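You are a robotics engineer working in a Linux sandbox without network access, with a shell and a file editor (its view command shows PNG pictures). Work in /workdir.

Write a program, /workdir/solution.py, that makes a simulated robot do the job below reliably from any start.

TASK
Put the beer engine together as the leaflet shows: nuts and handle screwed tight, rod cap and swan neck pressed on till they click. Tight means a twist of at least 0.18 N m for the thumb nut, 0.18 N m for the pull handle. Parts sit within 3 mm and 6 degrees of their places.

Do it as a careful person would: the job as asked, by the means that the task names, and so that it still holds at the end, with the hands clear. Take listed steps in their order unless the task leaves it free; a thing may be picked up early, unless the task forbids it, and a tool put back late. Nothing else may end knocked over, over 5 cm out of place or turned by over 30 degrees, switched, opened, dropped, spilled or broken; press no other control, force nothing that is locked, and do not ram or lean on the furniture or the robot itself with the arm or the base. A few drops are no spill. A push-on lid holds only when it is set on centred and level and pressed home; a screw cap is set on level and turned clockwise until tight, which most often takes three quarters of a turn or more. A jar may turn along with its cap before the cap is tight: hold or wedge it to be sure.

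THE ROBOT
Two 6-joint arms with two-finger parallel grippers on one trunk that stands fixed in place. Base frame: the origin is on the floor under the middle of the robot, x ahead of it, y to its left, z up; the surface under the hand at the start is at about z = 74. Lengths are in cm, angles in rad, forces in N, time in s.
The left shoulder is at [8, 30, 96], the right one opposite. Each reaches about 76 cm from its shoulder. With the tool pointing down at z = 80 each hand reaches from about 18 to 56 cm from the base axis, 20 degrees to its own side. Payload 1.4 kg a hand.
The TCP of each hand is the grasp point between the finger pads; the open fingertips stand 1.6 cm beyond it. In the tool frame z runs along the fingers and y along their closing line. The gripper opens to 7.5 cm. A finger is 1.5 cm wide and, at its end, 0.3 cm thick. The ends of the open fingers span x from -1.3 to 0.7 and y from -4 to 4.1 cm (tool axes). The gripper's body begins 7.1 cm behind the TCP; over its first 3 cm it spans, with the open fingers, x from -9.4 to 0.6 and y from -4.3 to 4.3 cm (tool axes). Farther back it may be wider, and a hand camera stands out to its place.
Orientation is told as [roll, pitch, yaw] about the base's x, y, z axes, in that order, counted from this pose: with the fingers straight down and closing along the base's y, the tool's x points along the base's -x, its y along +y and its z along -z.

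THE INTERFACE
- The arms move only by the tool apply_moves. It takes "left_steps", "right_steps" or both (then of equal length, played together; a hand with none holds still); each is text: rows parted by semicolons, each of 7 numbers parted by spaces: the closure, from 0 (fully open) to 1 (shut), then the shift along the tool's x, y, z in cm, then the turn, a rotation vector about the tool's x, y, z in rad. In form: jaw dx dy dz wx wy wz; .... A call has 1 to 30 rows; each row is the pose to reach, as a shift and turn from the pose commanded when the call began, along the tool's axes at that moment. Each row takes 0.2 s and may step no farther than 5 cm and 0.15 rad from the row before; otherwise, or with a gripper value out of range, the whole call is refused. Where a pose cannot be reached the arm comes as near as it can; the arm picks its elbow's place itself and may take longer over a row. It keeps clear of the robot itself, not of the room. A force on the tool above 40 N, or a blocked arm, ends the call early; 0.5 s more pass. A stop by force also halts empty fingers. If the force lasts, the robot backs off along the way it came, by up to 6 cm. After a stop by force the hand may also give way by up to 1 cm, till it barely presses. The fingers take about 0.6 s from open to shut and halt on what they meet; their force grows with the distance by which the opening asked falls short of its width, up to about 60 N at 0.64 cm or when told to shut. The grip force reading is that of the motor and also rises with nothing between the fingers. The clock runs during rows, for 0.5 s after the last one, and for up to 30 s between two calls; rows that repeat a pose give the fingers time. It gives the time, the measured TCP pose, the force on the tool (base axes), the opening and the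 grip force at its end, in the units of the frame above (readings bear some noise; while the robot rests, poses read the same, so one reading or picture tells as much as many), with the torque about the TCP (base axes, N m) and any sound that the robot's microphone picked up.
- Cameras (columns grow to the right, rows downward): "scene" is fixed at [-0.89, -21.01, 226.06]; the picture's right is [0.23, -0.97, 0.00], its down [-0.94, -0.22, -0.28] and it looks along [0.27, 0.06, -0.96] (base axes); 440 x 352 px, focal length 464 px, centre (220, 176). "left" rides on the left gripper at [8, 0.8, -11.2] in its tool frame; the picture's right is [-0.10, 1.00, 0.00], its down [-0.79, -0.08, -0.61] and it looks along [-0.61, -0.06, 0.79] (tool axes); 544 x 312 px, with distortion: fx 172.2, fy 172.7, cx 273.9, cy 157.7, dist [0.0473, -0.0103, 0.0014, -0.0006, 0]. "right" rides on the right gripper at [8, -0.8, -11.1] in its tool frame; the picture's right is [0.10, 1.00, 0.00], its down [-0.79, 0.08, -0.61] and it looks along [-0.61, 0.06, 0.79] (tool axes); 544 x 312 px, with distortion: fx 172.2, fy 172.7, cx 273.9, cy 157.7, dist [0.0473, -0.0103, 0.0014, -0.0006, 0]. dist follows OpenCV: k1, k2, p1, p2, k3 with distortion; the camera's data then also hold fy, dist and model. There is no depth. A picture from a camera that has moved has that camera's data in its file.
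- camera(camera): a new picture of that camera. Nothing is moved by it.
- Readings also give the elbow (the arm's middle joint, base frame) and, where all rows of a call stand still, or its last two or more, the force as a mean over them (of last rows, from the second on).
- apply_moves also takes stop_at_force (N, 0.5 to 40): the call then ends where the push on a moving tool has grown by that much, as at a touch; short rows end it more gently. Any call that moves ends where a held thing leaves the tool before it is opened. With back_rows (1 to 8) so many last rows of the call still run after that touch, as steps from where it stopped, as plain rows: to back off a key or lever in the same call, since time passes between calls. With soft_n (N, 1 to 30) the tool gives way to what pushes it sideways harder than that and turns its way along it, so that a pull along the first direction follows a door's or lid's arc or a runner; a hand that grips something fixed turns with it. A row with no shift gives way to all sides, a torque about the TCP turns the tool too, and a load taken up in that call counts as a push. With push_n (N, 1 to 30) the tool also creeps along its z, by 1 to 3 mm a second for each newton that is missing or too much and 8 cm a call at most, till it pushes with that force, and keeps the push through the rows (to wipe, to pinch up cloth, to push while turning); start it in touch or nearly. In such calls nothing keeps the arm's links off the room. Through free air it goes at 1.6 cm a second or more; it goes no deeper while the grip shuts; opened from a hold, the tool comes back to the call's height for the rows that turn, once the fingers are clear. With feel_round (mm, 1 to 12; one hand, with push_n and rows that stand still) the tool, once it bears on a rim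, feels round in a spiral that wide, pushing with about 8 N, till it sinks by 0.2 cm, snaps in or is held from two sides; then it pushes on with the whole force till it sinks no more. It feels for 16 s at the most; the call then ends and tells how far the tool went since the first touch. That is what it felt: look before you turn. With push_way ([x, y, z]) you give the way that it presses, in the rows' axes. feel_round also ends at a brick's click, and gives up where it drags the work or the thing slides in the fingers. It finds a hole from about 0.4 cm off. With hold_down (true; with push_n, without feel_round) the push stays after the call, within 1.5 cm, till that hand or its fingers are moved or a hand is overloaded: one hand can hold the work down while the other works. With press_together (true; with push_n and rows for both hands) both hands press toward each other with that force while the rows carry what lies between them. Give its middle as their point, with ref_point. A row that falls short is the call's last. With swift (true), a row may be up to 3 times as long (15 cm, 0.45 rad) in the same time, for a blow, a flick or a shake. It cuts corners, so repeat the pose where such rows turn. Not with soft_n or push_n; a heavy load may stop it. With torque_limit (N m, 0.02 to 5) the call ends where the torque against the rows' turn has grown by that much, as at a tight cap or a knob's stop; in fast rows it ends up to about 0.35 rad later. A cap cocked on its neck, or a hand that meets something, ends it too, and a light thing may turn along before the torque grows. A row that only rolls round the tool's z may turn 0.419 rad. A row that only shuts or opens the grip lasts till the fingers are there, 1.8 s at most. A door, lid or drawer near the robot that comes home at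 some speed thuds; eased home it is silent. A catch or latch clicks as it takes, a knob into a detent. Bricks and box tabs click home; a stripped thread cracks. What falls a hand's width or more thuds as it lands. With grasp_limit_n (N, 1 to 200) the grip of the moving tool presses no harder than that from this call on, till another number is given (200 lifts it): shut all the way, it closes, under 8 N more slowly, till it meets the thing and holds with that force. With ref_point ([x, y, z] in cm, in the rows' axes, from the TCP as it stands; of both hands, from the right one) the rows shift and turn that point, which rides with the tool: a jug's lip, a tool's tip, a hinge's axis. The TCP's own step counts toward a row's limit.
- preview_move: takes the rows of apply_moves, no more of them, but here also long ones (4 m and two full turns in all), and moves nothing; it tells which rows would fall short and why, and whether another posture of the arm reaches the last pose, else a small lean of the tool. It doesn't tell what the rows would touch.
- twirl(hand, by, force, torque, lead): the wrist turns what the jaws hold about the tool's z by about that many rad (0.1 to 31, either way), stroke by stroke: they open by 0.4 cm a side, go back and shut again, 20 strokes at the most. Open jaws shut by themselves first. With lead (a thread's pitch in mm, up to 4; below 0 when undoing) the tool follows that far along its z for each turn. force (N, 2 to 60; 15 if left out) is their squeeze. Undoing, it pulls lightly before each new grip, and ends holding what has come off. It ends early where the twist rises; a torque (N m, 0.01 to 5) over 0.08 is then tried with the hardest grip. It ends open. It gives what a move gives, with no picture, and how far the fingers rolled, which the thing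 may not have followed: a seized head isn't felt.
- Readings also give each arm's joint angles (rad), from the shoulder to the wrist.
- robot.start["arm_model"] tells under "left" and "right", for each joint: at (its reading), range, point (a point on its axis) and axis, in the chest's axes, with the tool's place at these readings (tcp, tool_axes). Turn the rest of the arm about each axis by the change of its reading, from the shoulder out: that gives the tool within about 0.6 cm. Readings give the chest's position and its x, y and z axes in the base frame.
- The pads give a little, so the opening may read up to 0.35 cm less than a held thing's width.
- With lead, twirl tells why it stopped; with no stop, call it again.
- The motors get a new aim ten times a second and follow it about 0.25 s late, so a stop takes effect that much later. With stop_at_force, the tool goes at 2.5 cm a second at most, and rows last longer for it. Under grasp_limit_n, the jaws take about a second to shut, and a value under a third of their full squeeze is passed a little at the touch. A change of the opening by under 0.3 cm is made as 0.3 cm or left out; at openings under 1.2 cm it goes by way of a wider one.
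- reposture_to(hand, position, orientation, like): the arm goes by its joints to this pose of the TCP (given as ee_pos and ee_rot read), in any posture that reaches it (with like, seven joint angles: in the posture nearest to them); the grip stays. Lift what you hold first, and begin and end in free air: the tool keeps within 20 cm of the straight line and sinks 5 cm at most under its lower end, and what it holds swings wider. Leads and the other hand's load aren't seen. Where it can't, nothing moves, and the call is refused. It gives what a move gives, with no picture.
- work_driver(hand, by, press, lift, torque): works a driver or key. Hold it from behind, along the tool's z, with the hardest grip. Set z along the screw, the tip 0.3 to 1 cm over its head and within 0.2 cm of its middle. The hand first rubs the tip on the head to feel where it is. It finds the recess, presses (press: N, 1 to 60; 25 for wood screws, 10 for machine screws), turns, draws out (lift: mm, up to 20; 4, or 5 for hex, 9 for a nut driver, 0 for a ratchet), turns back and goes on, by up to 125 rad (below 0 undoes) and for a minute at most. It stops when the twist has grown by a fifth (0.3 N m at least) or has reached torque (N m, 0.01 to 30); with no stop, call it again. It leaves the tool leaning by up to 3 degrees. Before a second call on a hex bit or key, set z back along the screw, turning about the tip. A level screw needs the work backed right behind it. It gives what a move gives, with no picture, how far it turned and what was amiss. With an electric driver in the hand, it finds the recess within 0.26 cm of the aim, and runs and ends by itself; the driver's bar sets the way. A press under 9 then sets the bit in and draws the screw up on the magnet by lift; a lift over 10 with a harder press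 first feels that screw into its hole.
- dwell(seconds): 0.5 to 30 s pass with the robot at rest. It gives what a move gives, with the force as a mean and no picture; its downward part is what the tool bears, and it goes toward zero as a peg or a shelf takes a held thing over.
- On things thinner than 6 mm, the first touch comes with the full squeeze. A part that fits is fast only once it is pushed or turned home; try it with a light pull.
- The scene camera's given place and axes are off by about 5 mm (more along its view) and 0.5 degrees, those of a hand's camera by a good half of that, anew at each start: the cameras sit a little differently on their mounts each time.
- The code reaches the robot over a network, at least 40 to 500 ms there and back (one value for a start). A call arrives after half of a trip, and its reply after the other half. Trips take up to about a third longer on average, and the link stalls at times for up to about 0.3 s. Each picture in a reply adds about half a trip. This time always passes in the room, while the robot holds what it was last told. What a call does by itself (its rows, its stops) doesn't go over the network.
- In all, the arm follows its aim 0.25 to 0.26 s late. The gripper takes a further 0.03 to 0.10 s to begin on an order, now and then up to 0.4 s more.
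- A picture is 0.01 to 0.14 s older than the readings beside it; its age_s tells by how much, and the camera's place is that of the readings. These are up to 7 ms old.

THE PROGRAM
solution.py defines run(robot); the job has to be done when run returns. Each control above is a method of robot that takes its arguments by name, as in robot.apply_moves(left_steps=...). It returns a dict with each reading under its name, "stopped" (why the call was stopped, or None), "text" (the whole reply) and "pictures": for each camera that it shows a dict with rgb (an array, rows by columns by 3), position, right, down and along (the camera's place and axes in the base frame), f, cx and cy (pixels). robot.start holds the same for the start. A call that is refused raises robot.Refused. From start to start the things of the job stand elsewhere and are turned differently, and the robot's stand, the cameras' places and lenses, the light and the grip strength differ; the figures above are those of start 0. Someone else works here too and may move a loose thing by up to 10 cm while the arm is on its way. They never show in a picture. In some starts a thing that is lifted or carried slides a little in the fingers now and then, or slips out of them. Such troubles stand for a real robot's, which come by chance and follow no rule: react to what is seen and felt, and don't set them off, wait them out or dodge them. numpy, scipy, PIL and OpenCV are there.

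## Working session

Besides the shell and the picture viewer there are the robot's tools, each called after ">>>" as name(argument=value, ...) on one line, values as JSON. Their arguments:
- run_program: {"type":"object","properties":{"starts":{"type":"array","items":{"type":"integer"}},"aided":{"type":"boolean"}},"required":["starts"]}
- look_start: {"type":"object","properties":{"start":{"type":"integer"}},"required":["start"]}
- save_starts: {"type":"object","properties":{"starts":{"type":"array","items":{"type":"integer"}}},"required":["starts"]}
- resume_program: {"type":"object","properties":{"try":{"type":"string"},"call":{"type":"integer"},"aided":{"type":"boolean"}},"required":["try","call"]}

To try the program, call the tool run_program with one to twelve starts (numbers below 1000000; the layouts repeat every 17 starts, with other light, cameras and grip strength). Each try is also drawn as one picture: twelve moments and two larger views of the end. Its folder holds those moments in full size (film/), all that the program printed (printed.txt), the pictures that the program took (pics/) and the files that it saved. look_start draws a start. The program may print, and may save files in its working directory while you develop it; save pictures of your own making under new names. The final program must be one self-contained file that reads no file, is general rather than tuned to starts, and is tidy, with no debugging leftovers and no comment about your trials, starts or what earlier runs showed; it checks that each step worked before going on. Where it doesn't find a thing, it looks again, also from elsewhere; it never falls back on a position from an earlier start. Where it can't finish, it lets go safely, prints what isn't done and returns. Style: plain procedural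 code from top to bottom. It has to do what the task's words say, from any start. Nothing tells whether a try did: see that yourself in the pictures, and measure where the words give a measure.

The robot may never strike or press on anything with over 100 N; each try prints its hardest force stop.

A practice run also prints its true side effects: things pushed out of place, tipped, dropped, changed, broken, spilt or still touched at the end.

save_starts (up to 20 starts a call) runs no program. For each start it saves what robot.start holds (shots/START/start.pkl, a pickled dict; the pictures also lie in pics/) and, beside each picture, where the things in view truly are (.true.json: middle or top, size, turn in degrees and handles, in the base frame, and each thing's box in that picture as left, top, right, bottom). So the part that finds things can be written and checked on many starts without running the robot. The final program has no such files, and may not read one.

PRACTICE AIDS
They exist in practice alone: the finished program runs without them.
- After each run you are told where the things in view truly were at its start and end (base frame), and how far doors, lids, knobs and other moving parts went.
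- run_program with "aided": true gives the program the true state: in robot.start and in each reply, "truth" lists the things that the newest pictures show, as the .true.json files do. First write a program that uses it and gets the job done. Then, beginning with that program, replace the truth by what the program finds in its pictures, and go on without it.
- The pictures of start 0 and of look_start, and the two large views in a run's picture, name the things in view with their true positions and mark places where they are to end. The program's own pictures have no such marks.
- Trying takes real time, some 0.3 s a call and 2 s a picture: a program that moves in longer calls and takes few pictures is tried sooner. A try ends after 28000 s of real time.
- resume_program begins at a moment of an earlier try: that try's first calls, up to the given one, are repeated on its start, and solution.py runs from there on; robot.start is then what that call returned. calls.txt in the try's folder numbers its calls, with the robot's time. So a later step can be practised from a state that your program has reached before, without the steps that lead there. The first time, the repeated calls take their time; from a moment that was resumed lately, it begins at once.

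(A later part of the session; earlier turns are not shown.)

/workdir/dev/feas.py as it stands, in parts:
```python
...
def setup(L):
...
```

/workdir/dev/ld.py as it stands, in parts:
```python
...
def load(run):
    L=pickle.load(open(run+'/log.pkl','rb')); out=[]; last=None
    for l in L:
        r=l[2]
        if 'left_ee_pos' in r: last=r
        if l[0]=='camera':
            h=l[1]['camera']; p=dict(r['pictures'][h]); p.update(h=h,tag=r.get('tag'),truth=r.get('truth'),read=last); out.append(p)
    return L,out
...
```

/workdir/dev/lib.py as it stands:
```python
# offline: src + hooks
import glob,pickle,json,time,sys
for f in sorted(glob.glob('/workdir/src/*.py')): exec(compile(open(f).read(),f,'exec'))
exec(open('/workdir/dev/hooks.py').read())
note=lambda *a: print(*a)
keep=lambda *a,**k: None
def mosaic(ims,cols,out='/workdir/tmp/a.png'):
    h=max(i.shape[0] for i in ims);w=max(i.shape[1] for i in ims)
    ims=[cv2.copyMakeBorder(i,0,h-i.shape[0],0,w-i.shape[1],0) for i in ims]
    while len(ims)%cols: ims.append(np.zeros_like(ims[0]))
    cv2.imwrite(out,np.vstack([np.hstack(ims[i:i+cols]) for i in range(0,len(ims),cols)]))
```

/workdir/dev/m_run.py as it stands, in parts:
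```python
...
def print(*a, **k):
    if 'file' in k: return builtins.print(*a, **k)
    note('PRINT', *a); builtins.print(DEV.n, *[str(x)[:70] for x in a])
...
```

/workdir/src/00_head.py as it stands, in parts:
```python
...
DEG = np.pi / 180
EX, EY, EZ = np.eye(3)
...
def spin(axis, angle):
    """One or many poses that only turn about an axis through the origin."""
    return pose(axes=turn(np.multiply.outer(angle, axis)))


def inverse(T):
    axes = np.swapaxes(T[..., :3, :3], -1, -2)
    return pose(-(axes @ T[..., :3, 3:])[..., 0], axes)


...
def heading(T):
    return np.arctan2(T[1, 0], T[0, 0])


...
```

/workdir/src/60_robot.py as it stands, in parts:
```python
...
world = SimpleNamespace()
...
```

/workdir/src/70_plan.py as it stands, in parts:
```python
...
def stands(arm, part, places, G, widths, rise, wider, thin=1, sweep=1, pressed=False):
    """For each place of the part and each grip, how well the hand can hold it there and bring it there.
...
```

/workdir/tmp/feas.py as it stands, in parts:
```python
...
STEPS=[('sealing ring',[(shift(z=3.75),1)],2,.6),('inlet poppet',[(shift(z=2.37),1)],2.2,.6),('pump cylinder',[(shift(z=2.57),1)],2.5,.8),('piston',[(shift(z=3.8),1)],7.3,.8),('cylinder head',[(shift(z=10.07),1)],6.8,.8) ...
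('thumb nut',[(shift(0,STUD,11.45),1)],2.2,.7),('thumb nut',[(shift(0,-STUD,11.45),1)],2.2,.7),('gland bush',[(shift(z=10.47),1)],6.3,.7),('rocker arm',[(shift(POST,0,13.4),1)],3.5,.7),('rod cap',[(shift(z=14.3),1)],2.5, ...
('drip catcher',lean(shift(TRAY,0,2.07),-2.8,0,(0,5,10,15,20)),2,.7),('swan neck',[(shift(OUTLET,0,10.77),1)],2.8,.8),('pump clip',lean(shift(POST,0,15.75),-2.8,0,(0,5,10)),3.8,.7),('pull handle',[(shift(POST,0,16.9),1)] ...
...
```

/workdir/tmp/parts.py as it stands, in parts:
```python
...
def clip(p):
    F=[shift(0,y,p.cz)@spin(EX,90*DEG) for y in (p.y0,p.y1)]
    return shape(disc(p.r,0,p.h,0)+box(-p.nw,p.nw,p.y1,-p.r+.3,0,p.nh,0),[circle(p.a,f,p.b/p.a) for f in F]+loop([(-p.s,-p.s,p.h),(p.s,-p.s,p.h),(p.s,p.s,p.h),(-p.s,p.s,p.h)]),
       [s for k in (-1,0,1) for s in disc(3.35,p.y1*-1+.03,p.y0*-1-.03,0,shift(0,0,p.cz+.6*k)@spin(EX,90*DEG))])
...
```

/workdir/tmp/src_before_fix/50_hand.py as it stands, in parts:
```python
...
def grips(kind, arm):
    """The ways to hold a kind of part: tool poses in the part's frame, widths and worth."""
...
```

View /workdir/tmp/a.png

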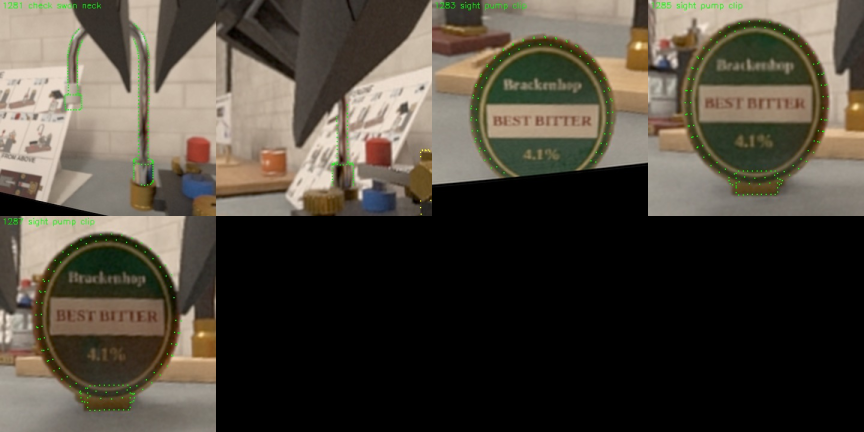

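```bash
cd /workdir && cat > tmp/t1.py <<'E'
import sys; sys.argv=['x']
s=open('/workdir/dev/feas.py').read().split("if __name__")[0]; exec(s)
for L in (15,16,3,14,9):
    setup(L)
    for k,step in enumerate(STEPS[:14]):
        part=[t for t in world.things if t.name==step.name and not t.placed][0]
        if k==13: break
        part.placed=True; part.T=world.engine@step.seat
    print(L,'clip',part.T[:3,3],np.degrees(heading(part.T)))
    for arm in world.arms:
        G,w,worth=grips(part.kind,arm); o=[]
        for yaw in (-20,-12,-6,-3,0,3,6,12,20):
            sc,tools,_=stands(arm,part,(world.engine@step.seat@spin(EZ,yaw*DEG))[None],G,w,4.28*EZ,.7)
            sc=sc[0]*(w<5); i=sc.argmax(); T=inverse(world.engine)@tools[0,i]
            o.append(f"{yaw}:{sc[i]:.2f}"+(f"t{np.degrees(np.arccos(np.clip(-T[2,2],-1,1))):.0f}a{np.degrees(np.arctan2(-T[0,2],T[1,2])):.0f}w{w[i]}" if sc[i] else ''))
        print('  ',arm.side,*o)
E
python3 tmp/t1.py; ls shots; python3 - <<'E'
import json,glob
for L in sorted(int(x.split('/')[-1]) for x in glob.glob('/workdir/shots/*')):
    if L%17 in (15,16) or L>16:
        d=json.load(open(f'/workdir/shots/{L}/pics/000_scene.true.json')); d=d['things'] if isinstance(d,dict) else d
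        print(L,[(t['centre'],t['yaw']) for t in d if t['name']=='pump clip'])
E
grep -h calibrated runs/038_start{15,16,3}/log.txt | cut -c1-100
```

```text
15 clip [ 43.9  -61.57  74.  ] -66.99999999999999
   left -20:0.00 -12:0.00 -6:0.00 -3:0.00 0:0.00 3:0.00 6:0.00 12:1.02t90a-78w0.34 20:1.03t90a-70w0.34
   right -20:1.03t60a70w0.34 -12:1.02t70a78w0.34 -6:0.00 -3:0.00 0:0.00 3:0.00 6:0.00 12:0.00 20:0.00
16 clip [ 40.87 -54.24  74.  ] 73.0
   left -20:0.00 -12:0.00 -6:0.00 -3:0.00 0:0.00 3:0.00 6:0.00 12:1.02t90a-78w0.34 20:1.03t90a-70w0.34
   right -20:1.03t60a70w0.34 -12:1.02t70a78w0.34 -6:0.00 -3:0.00 0:0.00 3:0.00 6:0.00 12:0.00 20:0.00
3 clip [ 40.45 -34.92  74.  ] -48.00000000000001
   left -20:0.00 -12:0.00 -6:0.00 -3:0.00 0:0.91t80a-90w0.34 3:1.02t80a-87w0.34 6:1.02t80a-84w0.34 12:1.03t65a-78w0.34 20:1.04t65a-70w0.34
   right -20:1.04t65a70w0.34 -12:1.03t65a78w0.34 -6:1.02t70a84w0.34 -3:1.02t80a87w0.34 0:0.98t80a90w0.34 3:0.75t90a93w0.34 6:0.57t90a96w0.34 12:0.00 20:0.00
14 clip [ 75.98 -33.06  74.  ] -42.0
   left -20:0.00 -12:0.00 -6:0.00 -3:0.00 0:0.95t80a-90w0.34 3:1.01t80a-87w0.34 6:1.02t80a-84w0.34 12:1.03t65a-78w0.34 20:1.04t65a-70w0.34
   right -20:1.04t65a70w0.34 -12:1.03t65a78w0.34 -6:1.02t70a84w0.34 -3:1.02t80a87w0.34 0:1.01t80a90w0.34 3:0.87t80a93w0.34 6:0.63t90a96w0.34 12:0.00 20:0.00
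9 clip [ 61.49 -54.51  74.  ] -145.0
   left -20:0.00 -12:0.00 -6:0.00 -3:0.00 0:0.00 3:0.95t80a-87w0.34 6:0.97t80a-84w0.34 12:1.03t80a-78w0.34 20:1.04t80a-70w0.34
   right -20:1.03t55a70w0.34 -12:1.03t65a78w0.34 -6:1.02t70a84w0.34 -3:0.84t80a87w0.34 0:0.72t80a90w0.34 3:0.00 6:0.00 12:0.00 20:0.00
0
1
10
11
12
13
14
15
16
2
3
4
5
6
7
8
9
15 [([43.1, -61.9, 78.2], -67.0)]
16 [([41.7, -54.5, 78.2], 73.0)]
[61 93s 108r] calibrated 26 engine [ 62.13 -12.5   74.  ] -89.94984116626875 [(array([ 0.54,  0.86, 
[61 110s 119r] calibrated 23 engine [ 62.19 -12.92  74.  ] -89.86723871525216 [(array([ 0.33,  0.83,
[61 110s 122r] calibrated 25 engine [62.33  7.73 74.  ] -89.68885587009787 [(array([ 0.79,  0.78, -1
```

>>> run_program(starts=[2,4,7,9,10,11,12,14,15,16], aided=true)

```text
start 2: the program ran to its end; ended at 304 s after 170 calls; force stops 0; side effects: none; picture: runs/039_start2/film.png
truly, at the start (base frame, cm): inlet poppet middle [35.3, 35.7, 75.3], turned -104.0 degrees; sealing ring middle [46.5, -4.2, 77.0], turned -91.0 degrees; pump cylinder middle [57.1, 50.0, 77.7], turned 124.0 degrees; piston middle [28.1, 18.6, 80.0], turned -89.0 degrees; cylinder head middle [28.9, 8.2, 75.3], turned -66.0 degrees; gland bush middle [24.4, 63.4, 75.1], turned 73.0 degrees; rocker arm middle [59.0, -29.2, 76.6], turned 9.0 degrees; pivot pin middle [45.1, -12.1, 76.8], turned -91.0 degrees; drip catcher middle [24.1, 28.5, 75.0], turned -86.0 degrees; pump clip middle [39.8, -29.3, 78.2], turned -47.0 degrees; thumb nut middle [57.7, 1.7, 74.8], turned -66.0 degrees; thumb nut middle [39.7, 22.7, 74.8], turned 19.0 degrees; rod cap middle [30.6, 28.7, 74.9], turned -167.0 degrees; swan neck middle [45.5, 46.6, 82.6], turned -88.0 degrees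; pull handle middle [48.2, -18.2, 85.5], turned -91.0 degrees; peg board middle [46.4, -10.7, 75.7], turned -91.0 degrees
truly, at the end (base frame, cm): inlet poppet middle [52.0, 17.4, 77.9], turned -115.0 degrees; sealing ring middle [52.0, 17.5, 76.4], turned -105.0 degrees; pump cylinder middle [57.1, 50.0, 77.7], turned 124.0 degrees; piston middle [28.1, 18.6, 80.0], turned -89.0 degrees; cylinder head middle [28.9, 8.2, 75.3], turned -66.0 degrees; gland bush middle [24.4, 63.4, 75.1], turned 73.0 degrees; rocker arm middle [59.0, -29.2, 76.6], turned 9.0 degrees; pivot pin middle [45.1, -12.1, 76.8], turned -91.0 degrees; drip catcher middle [24.1, 28.5, 75.0], turned -86.0 degrees; pump clip middle [31.5, -6.3, 78.2], turned -1.0 degrees; thumb nut middle [57.7, 1.7, 74.8], turned -66.0 degrees; thumb nut middle [39.7, 22.7, 74.8], turned 19.0 degrees; rod cap middle [30.6, 28.7, 74.9], turned -167.0 degrees; swan neck middle [45.5, 46.6, 82.6], turned -88.0 degrees; pull handle middle [48.2, -18.2, 85.5], turned -91.0 degrees; parts block middle [41.4, 49.5, 75.0], turned -88.0 degrees
141 done

start 4: the program ran to its end; ended at 189 s after 77 calls; force stops 0; side effects: be seal is still touched; picture: runs/039_start4/film.png
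truly, at the start (base frame, cm): inlet poppet middle [66.2, 22.6, 75.3], turned -44.0 degrees; sealing ring middle [50.0, -20.0, 77.0], turned -90.0 degrees; pump cylinder middle [28.6, 51.4, 77.7], turned -72.0 degrees; piston middle [38.1, 26.1, 80.0], turned 116.0 degrees; cylinder head middle [32.8, -25.1, 75.3], turned 166.0 degrees; gland bush middle [43.8, 10.1, 75.1], turned 112.0 degrees; rocker arm middle [45.0, -47.7, 76.6], turned 151.0 degrees; pivot pin middle [48.8, -28.0, 76.8], turned -90.0 degrees; drip catcher middle [32.0, 15.9, 75.0], turned -155.0 degrees; pump clip middle [63.1, -27.4, 78.2], turned -146.0 degrees; thumb nut middle [37.5, 2.7, 74.8], turned -31.0 degrees; thumb nut middle [39.4, -6.5, 74.8], turned -7.0 degrees; rod cap middle [46.3, -12.0, 74.9], turned 35.0 degrees; swan neck middle [58.9, 40.4, 82.6], turned -71.0 degrees; pull handle middle [52.0, -34.0, 85.5], turned -90.0 degrees; parts block middle [54.2, 42.0, 75.0], turned -71.0 degrees
truly, at the end (base frame, cm): inlet poppet middle [66.2, 22.6, 75.3], turned -44.0 degrees; sealing ring middle [23.1, 40.1, 104.9], turned 15.0 degrees; piston middle [38.1, 26.1, 80.0], turned 116.0 degrees; cylinder head middle [32.8, -25.1, 75.3], turned 166.0 degrees; gland bush middle [43.8, 10.1, 75.1], turned 112.0 degrees; rocker arm middle [45.0, -47.7, 76.6], turned 151.0 degrees; pivot pin middle [48.8, -28.0, 76.8], turned -90.0 degrees; drip catcher middle [32.0, 15.9, 75.0], turned -155.0 degrees; pump clip middle [63.1, -27.4, 78.2], turned -146.0 degrees; thumb nut middle [37.5, 2.7, 74.8], turned -31.0 degrees; thumb nut middle [39.4, -6.5, 74.8], turned -7.0 degrees; rod cap middle [46.3, -12.0, 74.9], turned 35.0 degrees; swan neck middle [58.9, 40.4, 82.6], turned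 -71.0 degrees; pull handle middle [52.0, -34.0, 85.5], turned -90.0 degrees; peg board middle [50.0, -26.5, 75.7], turned -90.0 degrees; parts block middle [54.2, 42.0, 75.0], turned -71.0 degrees
75 sealing ring: the sealing ring sits badly in the hand
76 sealing ring: the sealing ring sits badly in the hand
76 sealing ring: the sealing ring cannot be put down
76 sealing ring: the sealing ring cannot be put down
76 sealing ring: the sealing ring cannot be put down
76 sealing ring: the sealing ring cannot be put down
76 sealing ring: the sealing ring cannot be put down
76 sealing ring: the sealing ring cannot be put down
76 sealing ring: the sealing ring cannot be put down
76 STOP the sealing ring could not be fitted
76 clearing the hands: the sealing ring cannot be put down

start 7: the program ran to its end; ended at 287 s after 168 calls; force stops 0; side effects: none; picture: runs/039_start7/film.png
truly, at the start (base frame, cm): inlet poppet middle [37.8, 40.2, 75.3], turned -104.0 degrees; sealing ring middle [48.2, -24.5, 77.0], turned -95.0 degrees; pump cylinder middle [35.3, 23.3, 77.7], turned 136.0 degrees; piston middle [45.3, 15.7, 80.0], turned -88.0 degrees; cylinder head middle [32.5, -9.8, 75.3], turned 156.0 degrees; gland bush middle [44.4, 48.8, 75.1], turned 139.0 degrees; rocker arm middle [65.4, -22.9, 76.6], turned -81.0 degrees; pivot pin middle [46.3, -32.3, 76.8], turned -95.0 degrees; drip catcher middle [29.1, 9.4, 75.0], turned -64.0 degrees; pump clip middle [34.9, -53.5, 78.2], turned 164.0 degrees; thumb nut middle [46.4, 3.2, 74.8], turned -93.0 degrees; thumb nut middle [28.3, -24.7, 74.8], turned -75.0 degrees; rod cap middle [42.2, -1.5, 74.9], turned -59.0 degrees; swan neck middle [55.0, 29.9, 82.6], turned -92.0 degrees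; pull handle middle [49.0, -38.6, 85.5], turned -95.0 degrees; peg board middle [47.6, -30.9, 75.7], turned -95.0 degrees
truly, at the end (base frame, cm): inlet poppet middle [57.0, -2.4, 77.9], turned -136.0 degrees; sealing ring middle [57.1, -2.4, 76.4], turned -90.0 degrees; pump cylinder middle [35.1, 27.8, 77.7], turned 93.0 degrees; piston middle [45.3, 15.7, 80.0], turned -88.0 degrees; cylinder head middle [32.5, -9.8, 75.3], turned 156.0 degrees; gland bush middle [44.4, 48.8, 75.1], turned 139.0 degrees; rocker arm middle [65.4, -22.9, 76.6], turned -81.0 degrees; pivot pin middle [46.3, -32.3, 76.8], turned -95.0 degrees; drip catcher middle [29.1, 9.4, 75.0], turned -64.0 degrees; pump clip middle [43.0, -9.7, 78.2], turned -104.0 degrees; thumb nut middle [46.4, 3.2, 74.8], turned -93.0 degrees; thumb nut middle [28.3, -24.7, 74.8], turned -75.0 degrees; rod cap middle [42.2, -1.5, 74.9], turned -59.0 degrees; swan neck middle [55.0, 29.9, 82.6], turned -92.0 degrees; pull handle middle [49.0, -38.6, 85.5], turned -95.0 degrees; peg board middle [47.6, -30.9, 75.7], turned -95.0 degrees
139 done

start 9: the program ran to its end; ended at 291 s after 173 calls; force stops 0; side effects: none; picture: runs/039_start9/film.png
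truly, at the start (base frame, cm): inlet poppet middle [41.8, 34.7, 75.3], turned 56.0 degrees; sealing ring middle [54.5, -23.8, 77.0], turned -109.0 degrees; pump cylinder middle [45.7, 47.1, 77.7], turned -100.0 degrees; piston middle [35.9, 24.6, 80.0], turned -174.0 degrees; cylinder head middle [34.4, -21.4, 75.3], turned 64.0 degrees; gland bush middle [52.2, 8.4, 75.1], turned -81.0 degrees; rocker arm middle [32.6, -36.9, 76.6], turned 105.0 degrees; pivot pin middle [50.8, -31.0, 76.8], turned -109.0 degrees; drip catcher middle [44.6, 11.4, 75.0], turned 104.0 degrees; pump clip middle [61.0, -53.8, 78.2], turned -145.0 degrees; thumb nut middle [75.2, -20.8, 74.8], turned -41.0 degrees; thumb nut middle [47.8, -10.6, 74.8], turned -122.0 degrees; rod cap middle [39.2, 1.9, 74.9], turned -37.0 degrees; swan neck middle [63.2, 30.1, 82.6], turned -85.0 degrees; pull handle middle [51.9, -37.7, 85.5], turned -109.0 degrees; parts block middle [59.0, 32.8, 75.0], turned -85.0 degrees
truly, at the end (base frame, cm): inlet poppet middle [62.0, -2.5, 77.9], turned 31.0 degrees; sealing ring middle [62.0, -2.5, 76.4], turned 162.0 degrees; pump cylinder middle [45.7, 47.1, 77.7], turned -100.0 degrees; piston middle [35.9, 24.6, 80.0], turned -174.0 degrees; cylinder head middle [34.4, -21.4, 75.3], turned 64.0 degrees; gland bush middle [52.2, 8.4, 75.1], turned -81.0 degrees; rocker arm middle [32.6, -36.9, 76.6], turned 105.0 degrees; pivot pin middle [50.8, -31.0, 76.8], turned -109.0 degrees; drip catcher middle [44.6, 11.4, 75.0], turned 104.0 degrees; pump clip middle [33.4, -5.8, 78.2], turned 19.0 degrees; thumb nut middle [75.2, -20.8, 74.8], turned -41.0 degrees; thumb nut middle [47.8, -10.6, 74.8], turned -122.0 degrees; rod cap middle [39.2, 1.9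, 74.9], turned -37.0 degrees; swan neck middle [63.2, 30.1, 82.6], turned -85.0 degrees; pull handle middle [51.9, -37.7, 85.5], turned -109.0 degrees; peg board middle [52.4, -29.9, 75.7], turned -109.0 degrees
145 done

start 10: the program ran to its end; ended at 221 s after 99 calls; force stops 0; side effects: be seal is still touched; picture: runs/039_start10/film.png
truly, at the start (base frame, cm): inlet poppet middle [32.8, 37.0, 75.3], turned -163.0 degrees; sealing ring middle [50.1, -18.8, 77.0], turned -89.0 degrees; pump cylinder middle [50.3, 55.2, 77.7], turned 121.0 degrees; piston middle [29.2, 50.8, 80.0], turned -133.0 degrees; cylinder head middle [40.0, -0.2, 75.3], turned 104.0 degrees; gland bush middle [40.7, 20.2, 75.1], turned -178.0 degrees; rocker arm middle [76.8, -21.1, 76.6], turned 105.0 degrees; pivot pin middle [49.0, -26.8, 76.8], turned -89.0 degrees; drip catcher middle [29.0, 20.1, 75.0], turned 92.0 degrees; pump clip middle [31.0, -40.0, 78.2], turned -123.0 degrees; thumb nut middle [31.8, -17.5, 74.8], turned 23.0 degrees; thumb nut middle [44.9, -9.8, 74.8], turned 87.0 degrees; rod cap middle [32.7, -22.9, 74.9], turned 39.0 degrees; swan neck middle [49.9, 32.0, 82.6], turned -106.0 degrees; pull handle middle [52.3, -32.8, 85.5], turned -89.0 degrees; parts block middle [46.9, 36.0, 75.0], turned -106.0 degrees
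truly, at the end (base frame, cm): inlet poppet middle [32.8, 37.0, 75.3], turned -163.0 degrees; sealing ring middle [23.2, 39.6, 104.7], turned 22.0 degrees; pump cylinder middle [50.3, 55.2, 77.7], turned 121.0 degrees; cylinder head middle [40.0, -0.2, 75.3], turned 104.0 degrees; gland bush middle [40.7, 20.2, 75.1], turned -178.0 degrees; rocker arm middle [76.8, -21.1, 76.6], turned 105.0 degrees; pivot pin middle [49.0, -26.8, 76.8], turned -89.0 degrees; drip catcher middle [29.0, 20.1, 75.0], turned 92.0 degrees; pump clip middle [31.0, -40.0, 78.2], turned -123.0 degrees; thumb nut middle [31.8, -17.5, 74.8], turned 23.0 degrees; thumb nut middle [44.9, -9.8, 74.8], turned 87.0 degrees; rod cap middle [32.7, -22.9, 74.9], turned 39.0 degrees; swan neck middle [49.9, 32.0, 82.6], turned -106.0 degrees; pull handle middle [52.3, -32.8, 85.5], turned -89.0 degrees; parts block middle [46.9, 36.0, 75.0], turned -106.0 degrees; peg board middle [50.2, -25.3, 75.7], turned -89.0 degrees
97 sealing ring: the sealing ring sits badly in the hand
98 sealing ring: the sealing ring sits badly in the hand
98 sealing ring: the sealing ring cannot be put down
98 sealing ring: the sealing ring cannot be put down
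98 sealing ring: the sealing ring cannot be put down
98 sealing ring: the sealing ring cannot be put down
98 sealing ring: the sealing ring cannot be put down
98 sealing ring: the sealing ring cannot be put down
98 sealing ring: the sealing ring cannot be put down
98 STOP the sealing ring could not be fitted
98 clearing the hands: the sealing ring cannot be put down

start 11: the program ran to its end; ended at 358 s after 212 calls; force stops 0; side effects: none; picture: runs/039_start11/film.png
truly, at the start (base frame, cm): inlet poppet middle [47.4, 39.9, 75.2], turned 163.0 degrees; sealing ring middle [49.6, -36.9, 77.0], turned -89.0 degrees; pump cylinder middle [35.6, 37.9, 77.7], turned -57.0 degrees; piston middle [45.1, 7.2, 80.0], turned 28.0 degrees; cylinder head middle [34.4, -29.7, 75.3], turned -85.0 degrees; gland bush middle [25.3, 3.8, 75.1], turned 131.0 degrees; rocker arm middle [30.2, -44.6, 76.6], turned -140.0 degrees; pivot pin middle [48.5, -44.9, 76.8], turned -89.0 degrees; drip catcher middle [34.1, -2.0, 75.0], turned -122.0 degrees; pump clip middle [75.8, -43.3, 78.2], turned -34.0 degrees; thumb nut middle [36.1, 15.5, 74.8], turned 95.0 degrees; thumb nut middle [27.2, -11.1, 74.8], turned -122.0 degrees; rod cap middle [36.4, 7.9, 74.9], turned -144.0 degrees; swan neck middle [53.0, 22.7, 82.6], turned -95.0 degrees; pull handle middle [51.8, -50.9, 85.5], turned -89.0 degrees; parts block middle [49.3, 26.1, 75.0], turned -95.0 degrees
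truly, at the end (base frame, cm): inlet poppet middle [57.0, -12.5, 77.9], turned 39.0 degrees; sealing ring middle [57.0, -12.5, 76.4], turned -65.0 degrees; pump cylinder middle [35.6, 37.9, 77.7], turned -57.0 degrees; piston middle [45.1, 7.2, 80.0], turned 28.0 degrees; cylinder head middle [34.4, -29.7, 75.3], turned -85.0 degrees; gland bush middle [25.3, 3.8, 75.1], turned 131.0 degrees; rocker arm middle [30.2, -44.6, 76.6], turned -140.0 degrees; pivot pin middle [48.5, -44.9, 76.8], turned -89.0 degrees; drip catcher middle [34.1, -2.0, 75.0], turned -122.0 degrees; pump clip middle [43.0, -10.3, 78.2], turned -19.0 degrees; thumb nut middle [36.1, 15.5, 74.8], turned 95.0 degrees; thumb nut middle [27.2, -11.1, 74.8], turned -122.0 degrees; rod cap middle [36.4, 7.9, 74.9], turned -144.0 degrees; swan neck middle [53.0, 22.7, 82.6], turned -95.0 degrees; pull handle middle [51.8, -50.9, 85.5], turned -89.0 degrees; peg board middle [49.7, -43.4, 75.7], turned -89.0 degrees
169 done

start 12: the program ran to its end; ended at 687 s after 558 calls; force stops 0; side effects: be valve is still touched; picture: runs/039_start12/film.png
truly, at the start (base frame, cm): inlet poppet middle [27.7, 35.8, 75.3], turned -110.0 degrees; sealing ring middle [47.4, -25.2, 77.0], turned -92.0 degrees; pump cylinder middle [62.8, 24.8, 77.7], turned -123.0 degrees; piston middle [42.2, 20.7, 80.0], turned 71.0 degrees; cylinder head middle [31.6, -28.8, 75.3], turned -38.0 degrees; gland bush middle [32.9, 39.7, 75.1], turned -125.0 degrees; rocker arm middle [45.9, -49.7, 76.6], turned -178.0 degrees; pivot pin middle [45.9, -33.2, 76.8], turned -92.0 degrees; drip catcher middle [26.9, 15.9, 75.0], turned -70.0 degrees; pump clip middle [48.8, -13.9, 78.2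], turned -142.0 degrees; thumb nut middle [45.7, 9.8, 74.8], turned 81.0 degrees; thumb nut middle [58.2, -20.2, 74.8], turned 101.0 degrees; rod cap middle [34.7, 32.3, 74.9], turned -96.0 degrees; swan neck middle [52.5, 33.0, 82.6], turned -90.0 degrees; pull handle middle [48.9, -39.3, 85.5], turned -92.0 degrees; peg board middle [47.2, -31.7, 75.7], turned -92.0 degrees
truly, at the end (base frame, cm): inlet poppet middle [24.6, 38.6, 104.0], turned -32.0 degrees; sealing ring middle [57.0, -2.6, 76.4], turned -95.0 degrees; pump cylinder middle [62.8, 24.8, 77.7], turned -123.0 degrees; cylinder head middle [31.6, -28.8, 75.3], turned -38.0 degrees; gland bush middle [32.9, 39.7, 75.1], turned -125.0 degrees; rocker arm middle [45.9, -49.7, 76.6], turned -178.0 degrees; pivot pin middle [45.9, -33.2, 76.8], turned -92.0 degrees; drip catcher middle [26.9, 15.9, 75.0], turned -70.0 degrees; pump clip middle [48.8, -13.9, 78.2], turned -142.0 degrees; thumb nut middle [58.2, -20.2, 74.8], turned 101.0 degrees; rod cap middle [34.7, 32.3, 74.9], turned -96.0 degrees; swan neck middle [52.5, 33.0, 82.6], turned -90.0 degrees; pull handle middle [48.9, -39.3, 85.5], turned -92.0 degrees; peg board middle [47.2, -31.7, 75.7], turned -92.0 degrees; parts block middle [48.5, 36.0, 75.0], turned -90.0 degrees
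146 sealing ring: the sealing ring is not on its seat
162 inlet poppet: the inlet poppet is not where it was
390 inlet poppet: the inlet poppet does not find its way in
549 inlet poppet: the inlet poppet does not find its way in
551 inlet poppet: no clear way for the left arm
552 inlet poppet: no clear way for the left arm
553 inlet poppet: no clear way for the left arm
554 inlet poppet: no clear way for the left arm
555 inlet poppet: no clear way for the left arm
556 inlet poppet: no clear way for the left arm
556 STOP the inlet poppet could not be fitted
557 clearing the hands: no clear way for the left arm

start 14: the program ran to its end; ended at 361 s after 209 calls; force stops 0; side effects: none; picture: runs/039_start14/film.png
truly, at the start (base frame, cm): inlet poppet middle [39.7, 56.8, 75.3], turned -155.0 degrees; sealing ring middle [55.0, -15.0, 77.0], turned -90.0 degrees; pump cylinder middle [41.0, 24.8, 77.7], turned -67.0 degrees; piston middle [50.3, 8.4, 80.0], turned -162.0 degrees; cylinder head middle [37.0, -16.3, 75.3], turned -76.0 degrees; gland bush middle [38.2, 44.9, 75.1], turned 177.0 degrees; rocker arm middle [37.8, -32.7, 76.6], turned 179.0 degrees; pivot pin middle [53.8, -23.0, 76.8], turned -90.0 degrees; drip catcher middle [35.9, 35.5, 75.0], turned -127.0 degrees; pump clip middle [75.4, -33.7, 78.2], turned -42.0 degrees; thumb nut middle [35.0, 15.2, 74.8], turned -8.0 degrees; thumb nut middle [42.6, 14.9, 74.8], turned 56.0 degrees; rod cap middle [33.7, 7.3, 74.9], turned -64.0 degrees; swan neck middle [69.8, 43.5, 82.6], turned -78.0 degrees; pull handle middle [57.0, -29.0, 85.5], turned -90.0 degrees
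truly, at the end (base frame, cm): inlet poppet middle [62.0, 7.5, 77.9], turned 135.0 degrees; sealing ring middle [62.0, 7.5, 76.4], turned -93.0 degrees; pump cylinder middle [41.0, 24.8, 77.7], turned -67.0 degrees; piston middle [50.3, 8.4, 80.0], turned -162.0 degrees; cylinder head middle [37.0, -16.3, 75.3], turned -76.0 degrees; gland bush middle [38.2, 44.9, 75.1], turned 177.0 degrees; rocker arm middle [37.8, -32.7, 76.6], turned 179.0 degrees; pivot pin middle [53.8, -23.0, 76.8], turned -90.0 degrees; drip catcher middle [35.9, 35.5, 75.0], turned -127.0 degrees; pump clip middle [75.4, -33.7, 78.2], turned -42.0 degrees; thumb nut middle [35.0, 15.2, 74.8], turned -8.0 degrees; thumb nut middle [42.6, 14.9, 74.8], turned 56.0 degrees; rod cap middle [33.7, 7.3, 74.9], turned -64.0 degrees; swan neck middle [69.8, 43.5, 82.6], turned -78.0 degrees; pull handle middle [57.0, -29.0, 85.5], turned -90.0 degrees
133 done
133 no grip brings the pump clip to its place
171 no grip brings the pump clip to its place
208 no grip brings the pump clip to its place

start 15: the program ran to its end; ended at 310 s after 169 calls; force stops 0; side effects: be seal is still touched; picture: runs/039_start15/film.png
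truly, at the start (base frame, cm): inlet poppet middle [35.0, 6.4, 75.3], turned 11.0 degrees; sealing ring middle [58.1, -39.7, 77.0], turned -89.0 degrees; pump cylinder middle [39.7, 35.0, 77.7], turned -160.0 degrees; piston middle [51.4, -13.8, 80.0], turned 10.0 degrees; cylinder head middle [36.4, -26.2, 75.3], turned -7.0 degrees; gland bush middle [65.6, 18.2, 75.1], turned -39.0 degrees; rocker arm middle [41.5, -41.6, 76.6], turned 50.0 degrees; pivot pin middle [57.1, -47.7, 76.8], turned -89.0 degrees; drip catcher middle [45.5, 2.8, 75.0], turned -173.0 degrees; pump clip middle [43.1, -61.9, 78.2], turned -67.0 degrees; thumb nut middle [31.6, -7.7, 74.8], turned 116.0 degrees; thumb nut middle [52.4, -6.8, 74.8], turned 3.0 degrees; rod cap middle [43.7, -14.4, 74.9], turned 158.0 degrees; swan neck middle [57.8, 17.7, 82.6], turned -86.0 degrees; pull handle middle [60.4, -53.7, 85.5], turned -89.0 degrees; parts block middle [53.6, 20.5, 75.0], turned -86.0 degrees
truly, at the end (base frame, cm): inlet poppet middle [35.0, 6.4, 75.3], turned 11.0 degrees; sealing ring middle [23.2, -39.9, 104.5], turned -26.0 degrees; pump cylinder middle [39.7, 35.0, 77.7], turned -160.0 degrees; piston middle [51.4, -13.8, 80.0], turned 10.0 degrees; cylinder head middle [36.4, -26.2, 75.3], turned -7.0 degrees; gland bush middle [65.6, 18.2, 75.1], turned -39.0 degrees; rocker arm middle [41.5, -41.6, 76.6], turned 50.0 degrees; pivot pin middle [57.1, -47.7, 76.8], turned -89.0 degrees; drip catcher middle [45.5, 2.8, 75.0], turned -173.0 degrees; pump clip middle [43.1, -61.9, 78.2], turned -67.0 degrees; thumb nut middle [31.6, -7.7, 74.8], turned 116.0 degrees; thumb nut middle [52.4, -6.8, 74.8], turned 3.0 degrees; rod cap middle [43.7, -14.4, 74.9], turned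 158.0 degrees; swan neck middle [57.8, 17.7, 82.6], turned -86.0 degrees; pull handle middle [60.4, -53.7, 85.5], turned -89.0 degrees
80 sealing ring: no clear way for the right arm
119 sealing ring: no clear way for the right arm
167 sealing ring: the sealing ring sits badly in the hand
168 sealing ring: the sealing ring sits badly in the hand
168 sealing ring: the sealing ring cannot be put down
168 sealing ring: the sealing ring cannot be put down
168 sealing ring: the sealing ring cannot be put down
168 sealing ring: the sealing ring cannot be put down
168 sealing ring: the sealing ring cannot be put down
168 STOP the sealing ring could not be fitted
168 clearing the hands: the sealing ring cannot be put down

start 16: the program ran to its end; ended at 45 s after 33 calls; force stops 0; side effects: none; picture: runs/039_start16/film.png
truly, at the start (base frame, cm): inlet poppet middle [54.3, 43.8, 75.3], turned 41.0 degrees; sealing ring middle [60.3, -38.0, 77.0], turned -98.0 degrees; pump cylinder middle [37.7, 20.8, 77.7], turned 8.0 degrees; piston middle [49.4, -8.2, 80.0], turned -15.0 degrees; cylinder head middle [38.3, -24.5, 75.3], turned 70.0 degrees; gland bush middle [32.9, 11.7, 75.1], turned -1.0 degrees; rocker arm middle [32.9, -53.8, 76.6], turned 99.0 degrees; pivot pin middle [58.0, -45.7, 76.8], turned -98.0 degrees; drip catcher middle [37.8, -5.2, 75.0], turned 114.0 degrees; pump clip middle [41.7, -54.5, 78.2], turned 73.0 degrees; thumb nut middle [52.9, -27.4, 74.8], turned 152.0 degrees; thumb nut middle [33.1, -42.6, 74.8], turned -104.0 degrees; rod cap middle [48.3, -17.6, 74.9], turned -97.0 degrees; swan neck middle [55.3, 15.8, 82.6], turned -96.0 degrees; pull handle middle [60.2, -52.1, 85.5], turned -98.0 degrees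; parts block middle [51.7, 19.3, 75.0], turned -96.0 degrees
truly, at the end (base frame, cm): inlet poppet middle [54.3, 43.8, 75.3], turned 41.0 degrees; sealing ring middle [60.3, -38.0, 77.0], turned -98.0 degrees; pump cylinder middle [37.7, 20.8, 77.7], turned 8.0 degrees; piston middle [49.4, -8.2, 80.0], turned -15.0 degrees; cylinder head middle [38.3, -24.5, 75.3], turned 70.0 degrees; gland bush middle [32.9, 11.7, 75.1], turned -1.0 degrees; rocker arm middle [32.9, -53.8, 76.6], turned 99.0 degrees; pivot pin middle [58.0, -45.7, 76.8], turned -98.0 degrees; drip catcher middle [37.8, -5.2, 75.0], turned 114.0 degrees; pump clip middle [41.7, -54.5, 78.2], turned 73.0 degrees; thumb nut middle [52.9, -27.4, 74.8], turned 152.0 degrees; thumb nut middle [33.1, -42.6, 74.8], turned -104.0 degrees; rod cap middle [48.3, -17.6, 74.9], turned -97.0 degrees; swan neck middle [55.3, 15.8, 82.6], turned -96.0 degrees; pull handle middle [60.2, -52.1, 85.5], turned -98.0 degrees
  return _methods._mean(a, axis=axis, dtype=dtype,
  ret = um.true_divide(
ValueError: attempt to get argmax of an empty sequence
```

```bash
cd /workdir; awk 'NR%6==0' tmp/mem.txt | head -30 | tr '\n' ';'; echo; tail -22 runs/039_start16/log.txt | cut -c1-150; for s in 2 4 7 9 10 11 12 14 15; do echo $s $(grep -E "LARGE" runs/039_start$s/log.txt | sed 's/.*LARGE //; s/\[.*//' | tr '\n' ' ') $(grep "STEP" runs/039_start$s/log.txt | sed 's/STEP//;s/sealing ring//;s/inlet poppet//' | tr '\n' ' '); done
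```

```text
22:05:15 352 3634 0.45 1 14204;22:07:16 2351 1635 8.47 19 304128;22:09:16 2670 1316 15.90 19 313712;22:11:17 2651 1336 16.50 19 313712;22:13:17 2618 1368 7.65 19 329092;22:15:18 1970 2016 2.86 15 325400;22:17:18 588 3398 0.80 3 284384;22:19:18 580 3406 0.15 3 284384;22:21:18 580 3406 0.02 3 284384;22:23:18 349 3637 0.01 2 15768;
    keep_truth(robot.start); begin(robot)
                             ~~~~~^^^^^^^
  File "solution.py", line 2326, in begin
    return get_bearings()
  File "solution.py", line 1641, in get_bearings
    views += survey(lambda arm: engine_views(arm, 4, (24, 30, 37), (30, 42, 55, 68)))
             ~~~~~~^^^^^^^^^^^^^^^^^^^^^^^^^^^^^^^^^^^^^^^^^^^^^^^^^^^^^^^^^^^^^^^^^^
  File "solution.py", line 1550, in survey
    views = [view for arm in world.arms if park(other(arm)) for view in pictures_of(arm)]
                                                                        ~~~~~~~~~~~^^^^^
  File "solution.py", line 1641, in <lambda>
    views += survey(lambda arm: engine_views(arm, 4, (24, 30, 37), (30, 42, 55, 68)))
                                ~~~~~~~~~~~~^^^^^^^^^^^^^^^^^^^^^^^^^^^^^^^^^^^^^^^^
  File "solution.py", line 1483, in engine_views
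    chosen = [np.argmax(near / (1 + length(q - np.median(q, 0))))]
              ~~~~~~~~~^^^^^^^^^^^^^^^^^^^^^^^^^^^^^^^^^^^^^^^^^^
    return _wrapfunc(a, 'argmax', axis=axis, out=out, **kwds)
    return bound(*args, **kwds)
ValueError: attempt to get argmax of an empty sequence

2 engine 0.18 parts block 0.50 peg board 0.45 leaflet 0.62 tin 0.41 [71 161s 486r] 0 (325, 93) [101 205s 539r] 1 (325, 99) [141 255s 597r] 13 clip
4 engine 0.14 parts block 0.48 peg board 0.45 leaflet 0.60 tin 0.48 [64 159s 460r] 0 (313, 91)
7 engine 0.19 parts block 0.50 peg board 0.33 leaflet 0.49 tin 0.35 [70 156s 460r] 0 (327, 92) [101 202s 515r] 1 (327, 98) [139 244s 565r] 13 clip
9 engine 0.17 parts block 0.46 peg board 0.40 leaflet 0.51 tin 0.35 [71 162s 447r] 0 (323, 90) [106 203s 506r] 1 (323, 96) [145 248s 557r] 13 clip
10 engine 0.15 parts block 0.46 peg board 0.45 leaflet 0.56 tin 0.44 [86 197s 504r] 0 (327, 100)
11 engine 0.21 parts block 0.47 peg board 0.47 leaflet 0.59 tin 0.55 [79 178s 478r] 0 (322, 94) [115 223s 535r] 1 (322, 99) [169 302s 624r] 13 clip
12 engine 0.15 parts block 0.44 peg board 0.39 leaflet 0.60 tin 0.40 [72 165s 486r] 0 (329, 94) [158 273s 596r] 1 (329, 106)
14 engine 0.22 parts block 0.45 peg board 0.44 leaflet 0.62 tin 0.41 [64 136s 433r] 0 (315, 88) [97 181s 495r] 1 (315, 94) [133 221s 541r] 13 clip
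15 engine 0.18 parts block 0.49 peg board 0.39 leaflet 0.54 tin 0.51 [77 157s 442r] 0 (327, 92)
```

```bash
cd /workdir && cat > dev/found.py <<'E'
import re,glob,sys,numpy as np
for run in sorted(glob.glob(f'/workdir/runs/{int(sys.argv[1]):03d}*')):
    o=[];rows=[]
    for l in open(run+'/log.txt'):
        m=re.search(r'FOUND ([a-z ]+) \[.*?\] tilt (\d+) yaw (\S+) merit (\S+) sure (\w+) (?:err \[(.*?)\] true tilt (\d+) yaw (\S+))?',l)
        if m: rows.append(m)
        if re.search(r'\] rank [1-3] ',l) and not rows: o.append('close:'+l.split()[6])
    E=np.array([np.fromstring(m[6] or '0 0 0',sep=' ') for m in rows]).reshape(-1,3); E-=np.median(E,0) if len(E) else 0
    for m,e in zip(rows,E):
        n=m[1].split()[-1]; dy=(float(m[3])-float(m[8] or m[3])+180)%360-180
        if n=='catcher': dy=(dy+90)%180-90
        bad=np.hypot(*e[:2])>.7 or (n in('head','catcher','clip','arm','neck','block','board') and abs(dy)>5) or (n!='pin' and abs(int(m[2])-int(m[7] or m[2]))>10)
        if float(m[4]) or bad: o.append(n+':'+m[4][1:]+'?'*(m[5]=='False')+(f'<<{e.round(1)} dy{dy:.0f} t{m[2]}/{m[7]}>>' if bad else ''))
    print(run.split('_')[-1],*o)
E
python3 dev/found.py 39
```

```text
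start10 close:head close:bush close:poppet head:.49 catcher:.53 clip:.33 piston:.37 nut:.66 nut:.54 bush:.31 cap:.64 poppet:.45 arm:.29 cylinder:.24
start11 close:head close:poppet head:.36 catcher:.44 clip:.34 piston:.46 nut:.68 nut:.66 bush:.43 cap:.59 poppet:.20 arm:.27 cylinder:.24
start12 close:head head:.36 catcher:.44 clip:.36 piston:.53 nut:.56 nut:.54 bush:.50 cap:.61 poppet:.44 arm:.30 cylinder:.24
start14 head:.51 catcher:.52 clip:.31 piston:.51 nut:.61 nut:.50 bush:.46 cap:.60 poppet:.50 arm:.35 cylinder:.25
start15 close:head close:cylinder head:.24 catcher:.50 clip:.31 piston:.50 nut:.59 nut:.56 bush:.26 cap:.63 poppet:.52 arm:.34 cylinder:.20
start16
start2 close:poppet head:.59 catcher:.48 clip:.32 piston:.47 nut:.74 nut:.49 bush:.44 cap:.70 poppet:.33 arm:.26 cylinder:.33
start4 head:.51 catcher:.45 clip:.35 piston:.61 nut:.67 nut:.61 bush:.50 cap:.63 poppet:.58 arm:.43 cylinder:.28
start7 close:poppet head:.42 catcher:.41 clip:.25<<[-0.2  0.3  0. ] dy-6 t0/0>> piston:.41 nut:.49 nut:.35 bush:.45<<[-0.8 -0.1 -0. ] dy96 t0/0>> cap:.58 poppet:.34<<[-0.8  0.3  0.1] dy7 t0/0>> arm:.33 cylinder:.27
start9 close:poppet head:.47 catcher:.45 clip:.34 piston:.51 nut:.53 nut:.32 bush:.43 cap:.53 poppet:.30 arm:.28 cylinder:.24
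```

```bash
cd /workdir && for s in 2 4 7 9 10 11 12 14 15 16; do echo $s $(grep -h "LARGE engine" runs/039_start$s/log.txt) $(grep -h calibrated runs/039_start$s/log.txt | sed 's/array//g; s/.*calibrated//' | tr -s ' '); done; ls runs/039_start16/pics | head -40 | tr '\n' ' '; cat runs/039_start16/pics/$(ls runs/039_start16/pics | grep -v true | grep json | tail -1) | head -c 600; cat dev/ld.py | head -20
```

```text
2 [33 42s 44r] LARGE engine 0.18 [53.31 17.6 74. ] -92 26 engine [52. 17.91 74. ] -90.14734805308515 [(([ 0.27, 0.33, -0.56, 3.36, -1.06, -1.31]), ([ 0.91, 0.87, -0.22])), (([ 0.36, 0.56, -0.11, -2.81, -2.62, -3.74]), ([-1.28, 0.99, 0.46]))]
4 [33 49s 45r] LARGE engine 0.14 [55.35 3.29 74. ] -93 28 engine [56.97 2.22 74. ] -90.03309956849994 [(([ 0.22, 0.07, -0.29, -0.59, -1.64, -1.28]), ([-0.42, 0.55, -0.03])), (([-0.59, 0.58, -0.23, 2.23, 0.82, -1.68]), ([ 0.64, -0.39, 0.07]))]
7 [33 41s 43r] LARGE engine 0.19 [58.63 -3.26 74. ] -88 28 engine [57.23 -2.31 74. ] -88.96654823890593 [(([ 0.69, 0.26, -0.74, 1.52, 1.64, 1.23]), ([-0.16, -0.62, -0.17])), (([-0.17, -0.4 , 1.13, -4.34, 0.23, -1.43]), ([-1.17, 0.6 , 0.3 ]))]
9 [33 43s 40r] LARGE engine 0.17 [60.85 -2.83 74. ] -90 28 engine [62.05 -2.52 74. ] -89.81414253434653 [(([-0.01, 0.45, -0.48, -1.25, 0.2 , -0.19]), ([-0.75, 0.35, 0.22])), (([-0.24, 0.64, -0.09, -1.36, 0.44, -4.99]), ([-0.58, 0.38, 0.55]))]
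10 [33 41s 45r] LARGE engine 0.15 [54.82 -0.04 74. ] -93 28 engine [56.92 2.75 74. ] -89.67084139978452 [(([-0.36, 0.21, -0.38, -2.48, 2.7 , -3.37]), ([-1.39, 0.23, 0.13])), (([-0.23, 0.41, -0.14, -1.14, 1.06, -1.36]), ([-0.63, 0.12, 0.2 ]))]
11 [33 39s 39r] LARGE engine 0.21 [ 59.59 -12.34 74. ] -93 27 engine [ 57.21 -12.65 74. ] -90.01226994878164 [(([ 0.77, 0.86, -1.14, -2.41, -2.59, 0.16]), ([-1.4 , 0.74, 0.07])), (([-0.38, 0.42, -0.72, 1.8 , 0.1 , -1.08]), ([ 0.4 , -0.03, 0.01]))]
12 [33 42s 45r] LARGE engine 0.15 [56.27 -2.15 74. ] -91 26 engine [57.04 -2.74 74. ] -89.74270151960754 [(([-0.09, 0.03, -0.71, 3.52, 1. , 1.75]), ([ 0.95, -0.45, -0.49])), (([ 0.46, 0.27, 0.04, -0.74, -0.78, 1.3 ]), ([-0.23, -0.57, 0.24]))]
14 [33 40s 39r] LARGE engine 0.22 [64.31 6.55 74. ] -90 26 engine [62.07 7.25 74. ] -89.88422214135888 [(([ 0.24, 0.34, -0.46, 2.53, 0.08, 0.38]), ([ 0.69, -0.06, -0.16])), (([-1.17, -0.07, 0.01, -1.96, 3.35, 0.33]), ([-0.81, -0.53, 0.04]))]
15 [33 37s 36r] LARGE engine 0.18 [ 62.68 -10.76 74. ] -87 27 engine [ 62.17 -12.38 74. ] -89.9403247370086 [(([ 0.67, 0.59, -0.82, -1.42, -1.97, 2.43]), ([-0.85, 0.5 , -0.13])), (([ 0.52, 0.76, -0.61, 3.9 , -2.03, 2.92]), ([ 1.2 , -0.08, -0.14]))]
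16 [33 45s 52r] LARGE engine 0.20 [ 64.99 -11.55 74. ] -93
000_left.json 000_left.png 000_right.json 000_right.png 000_scene.json 000_scene.png 006_left.json 006_left.png 008_left.json 008_left.png 011_left.json 011_left.png 013_left.json 013_left.png 015_left.json 015_left.png 018_left.json 018_left.png 020_left.json 020_left.png 024_right.json 024_right.png 026_right.json 026_right.png 029_right.json 029_right.png 032_right.json 032_right.png 034_right.json 034_right.png 036_right.json 036_right.png 039_right.json 039_right.png {"position": [35.78, -6.75, 105.2], "right": [0.7797, 0.6234, -0.0592], "down": [0.2227, -0.1876, 0.9566], "along": [0.5853, -0.7591, -0.285], "f": 172.2, "cx": 273.9, "cy": 157.7, "fy": 172.7, "dist": [0.0473, -0.0103, 0.0014, -0.0006, 0], "model": "radial", "age_s": 0.039}import pickle,cv2,numpy as np
np.set_printoptions(precision=2,suppress=True,linewidth=170)
def load(run):
    L=pickle.load(open(run+'/log.pkl','rb')); out=[]; last=None
    for l in L:
        r=l[2]
        if 'left_ee_pos' in r: last=r
        if l[0]=='camera':
            h=l[1]['camera']; p=dict(r['pictures'][h]); p.update(h=h,tag=r.get('tag'),truth=r.get('truth'),read=last); out.append(p)
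    return L,out
def axes(p): return np.stack([p['right'],p['down'],p['along']],1)
def projp(p,P,pos=None,R=None):
    d=(np.array(P,float)-(p['position'] if pos is None else pos))@(axes(p) if R is None else R); z=d[...,2]; x=d[...,0]/z; y=d[...,1]/z
    k=p.get('dist',np.zeros(5)); r=x*x+y*y; g=1+k[0]*r+k[1]*r*r
    return np.stack([p['cx']+p['f']*(x*g+2*k[2]*x*y+k[3]*(r+2*x*x)),p['cy']+p.get('fy',p['f'])*(y*g+k[2]*(r+2*y*y)+2*k[3]*x*y)],-1)
def aimed(p,c,half,n=300,gamma=.75):
    "virtual upright camera aimed at c, showing +-half cm"
    d=np.array(c,float)-p['position']; D=np.linalg.norm(d); d/=D
    r=np.cross(d,[0,0,1]); r/=np.linalg.norm(r); dn=np.cross(d,r)
    g=np.linspace(-half,half,n); P=np.array(c)+g[None,:,None]*r+g[:,None,None]*dn
```

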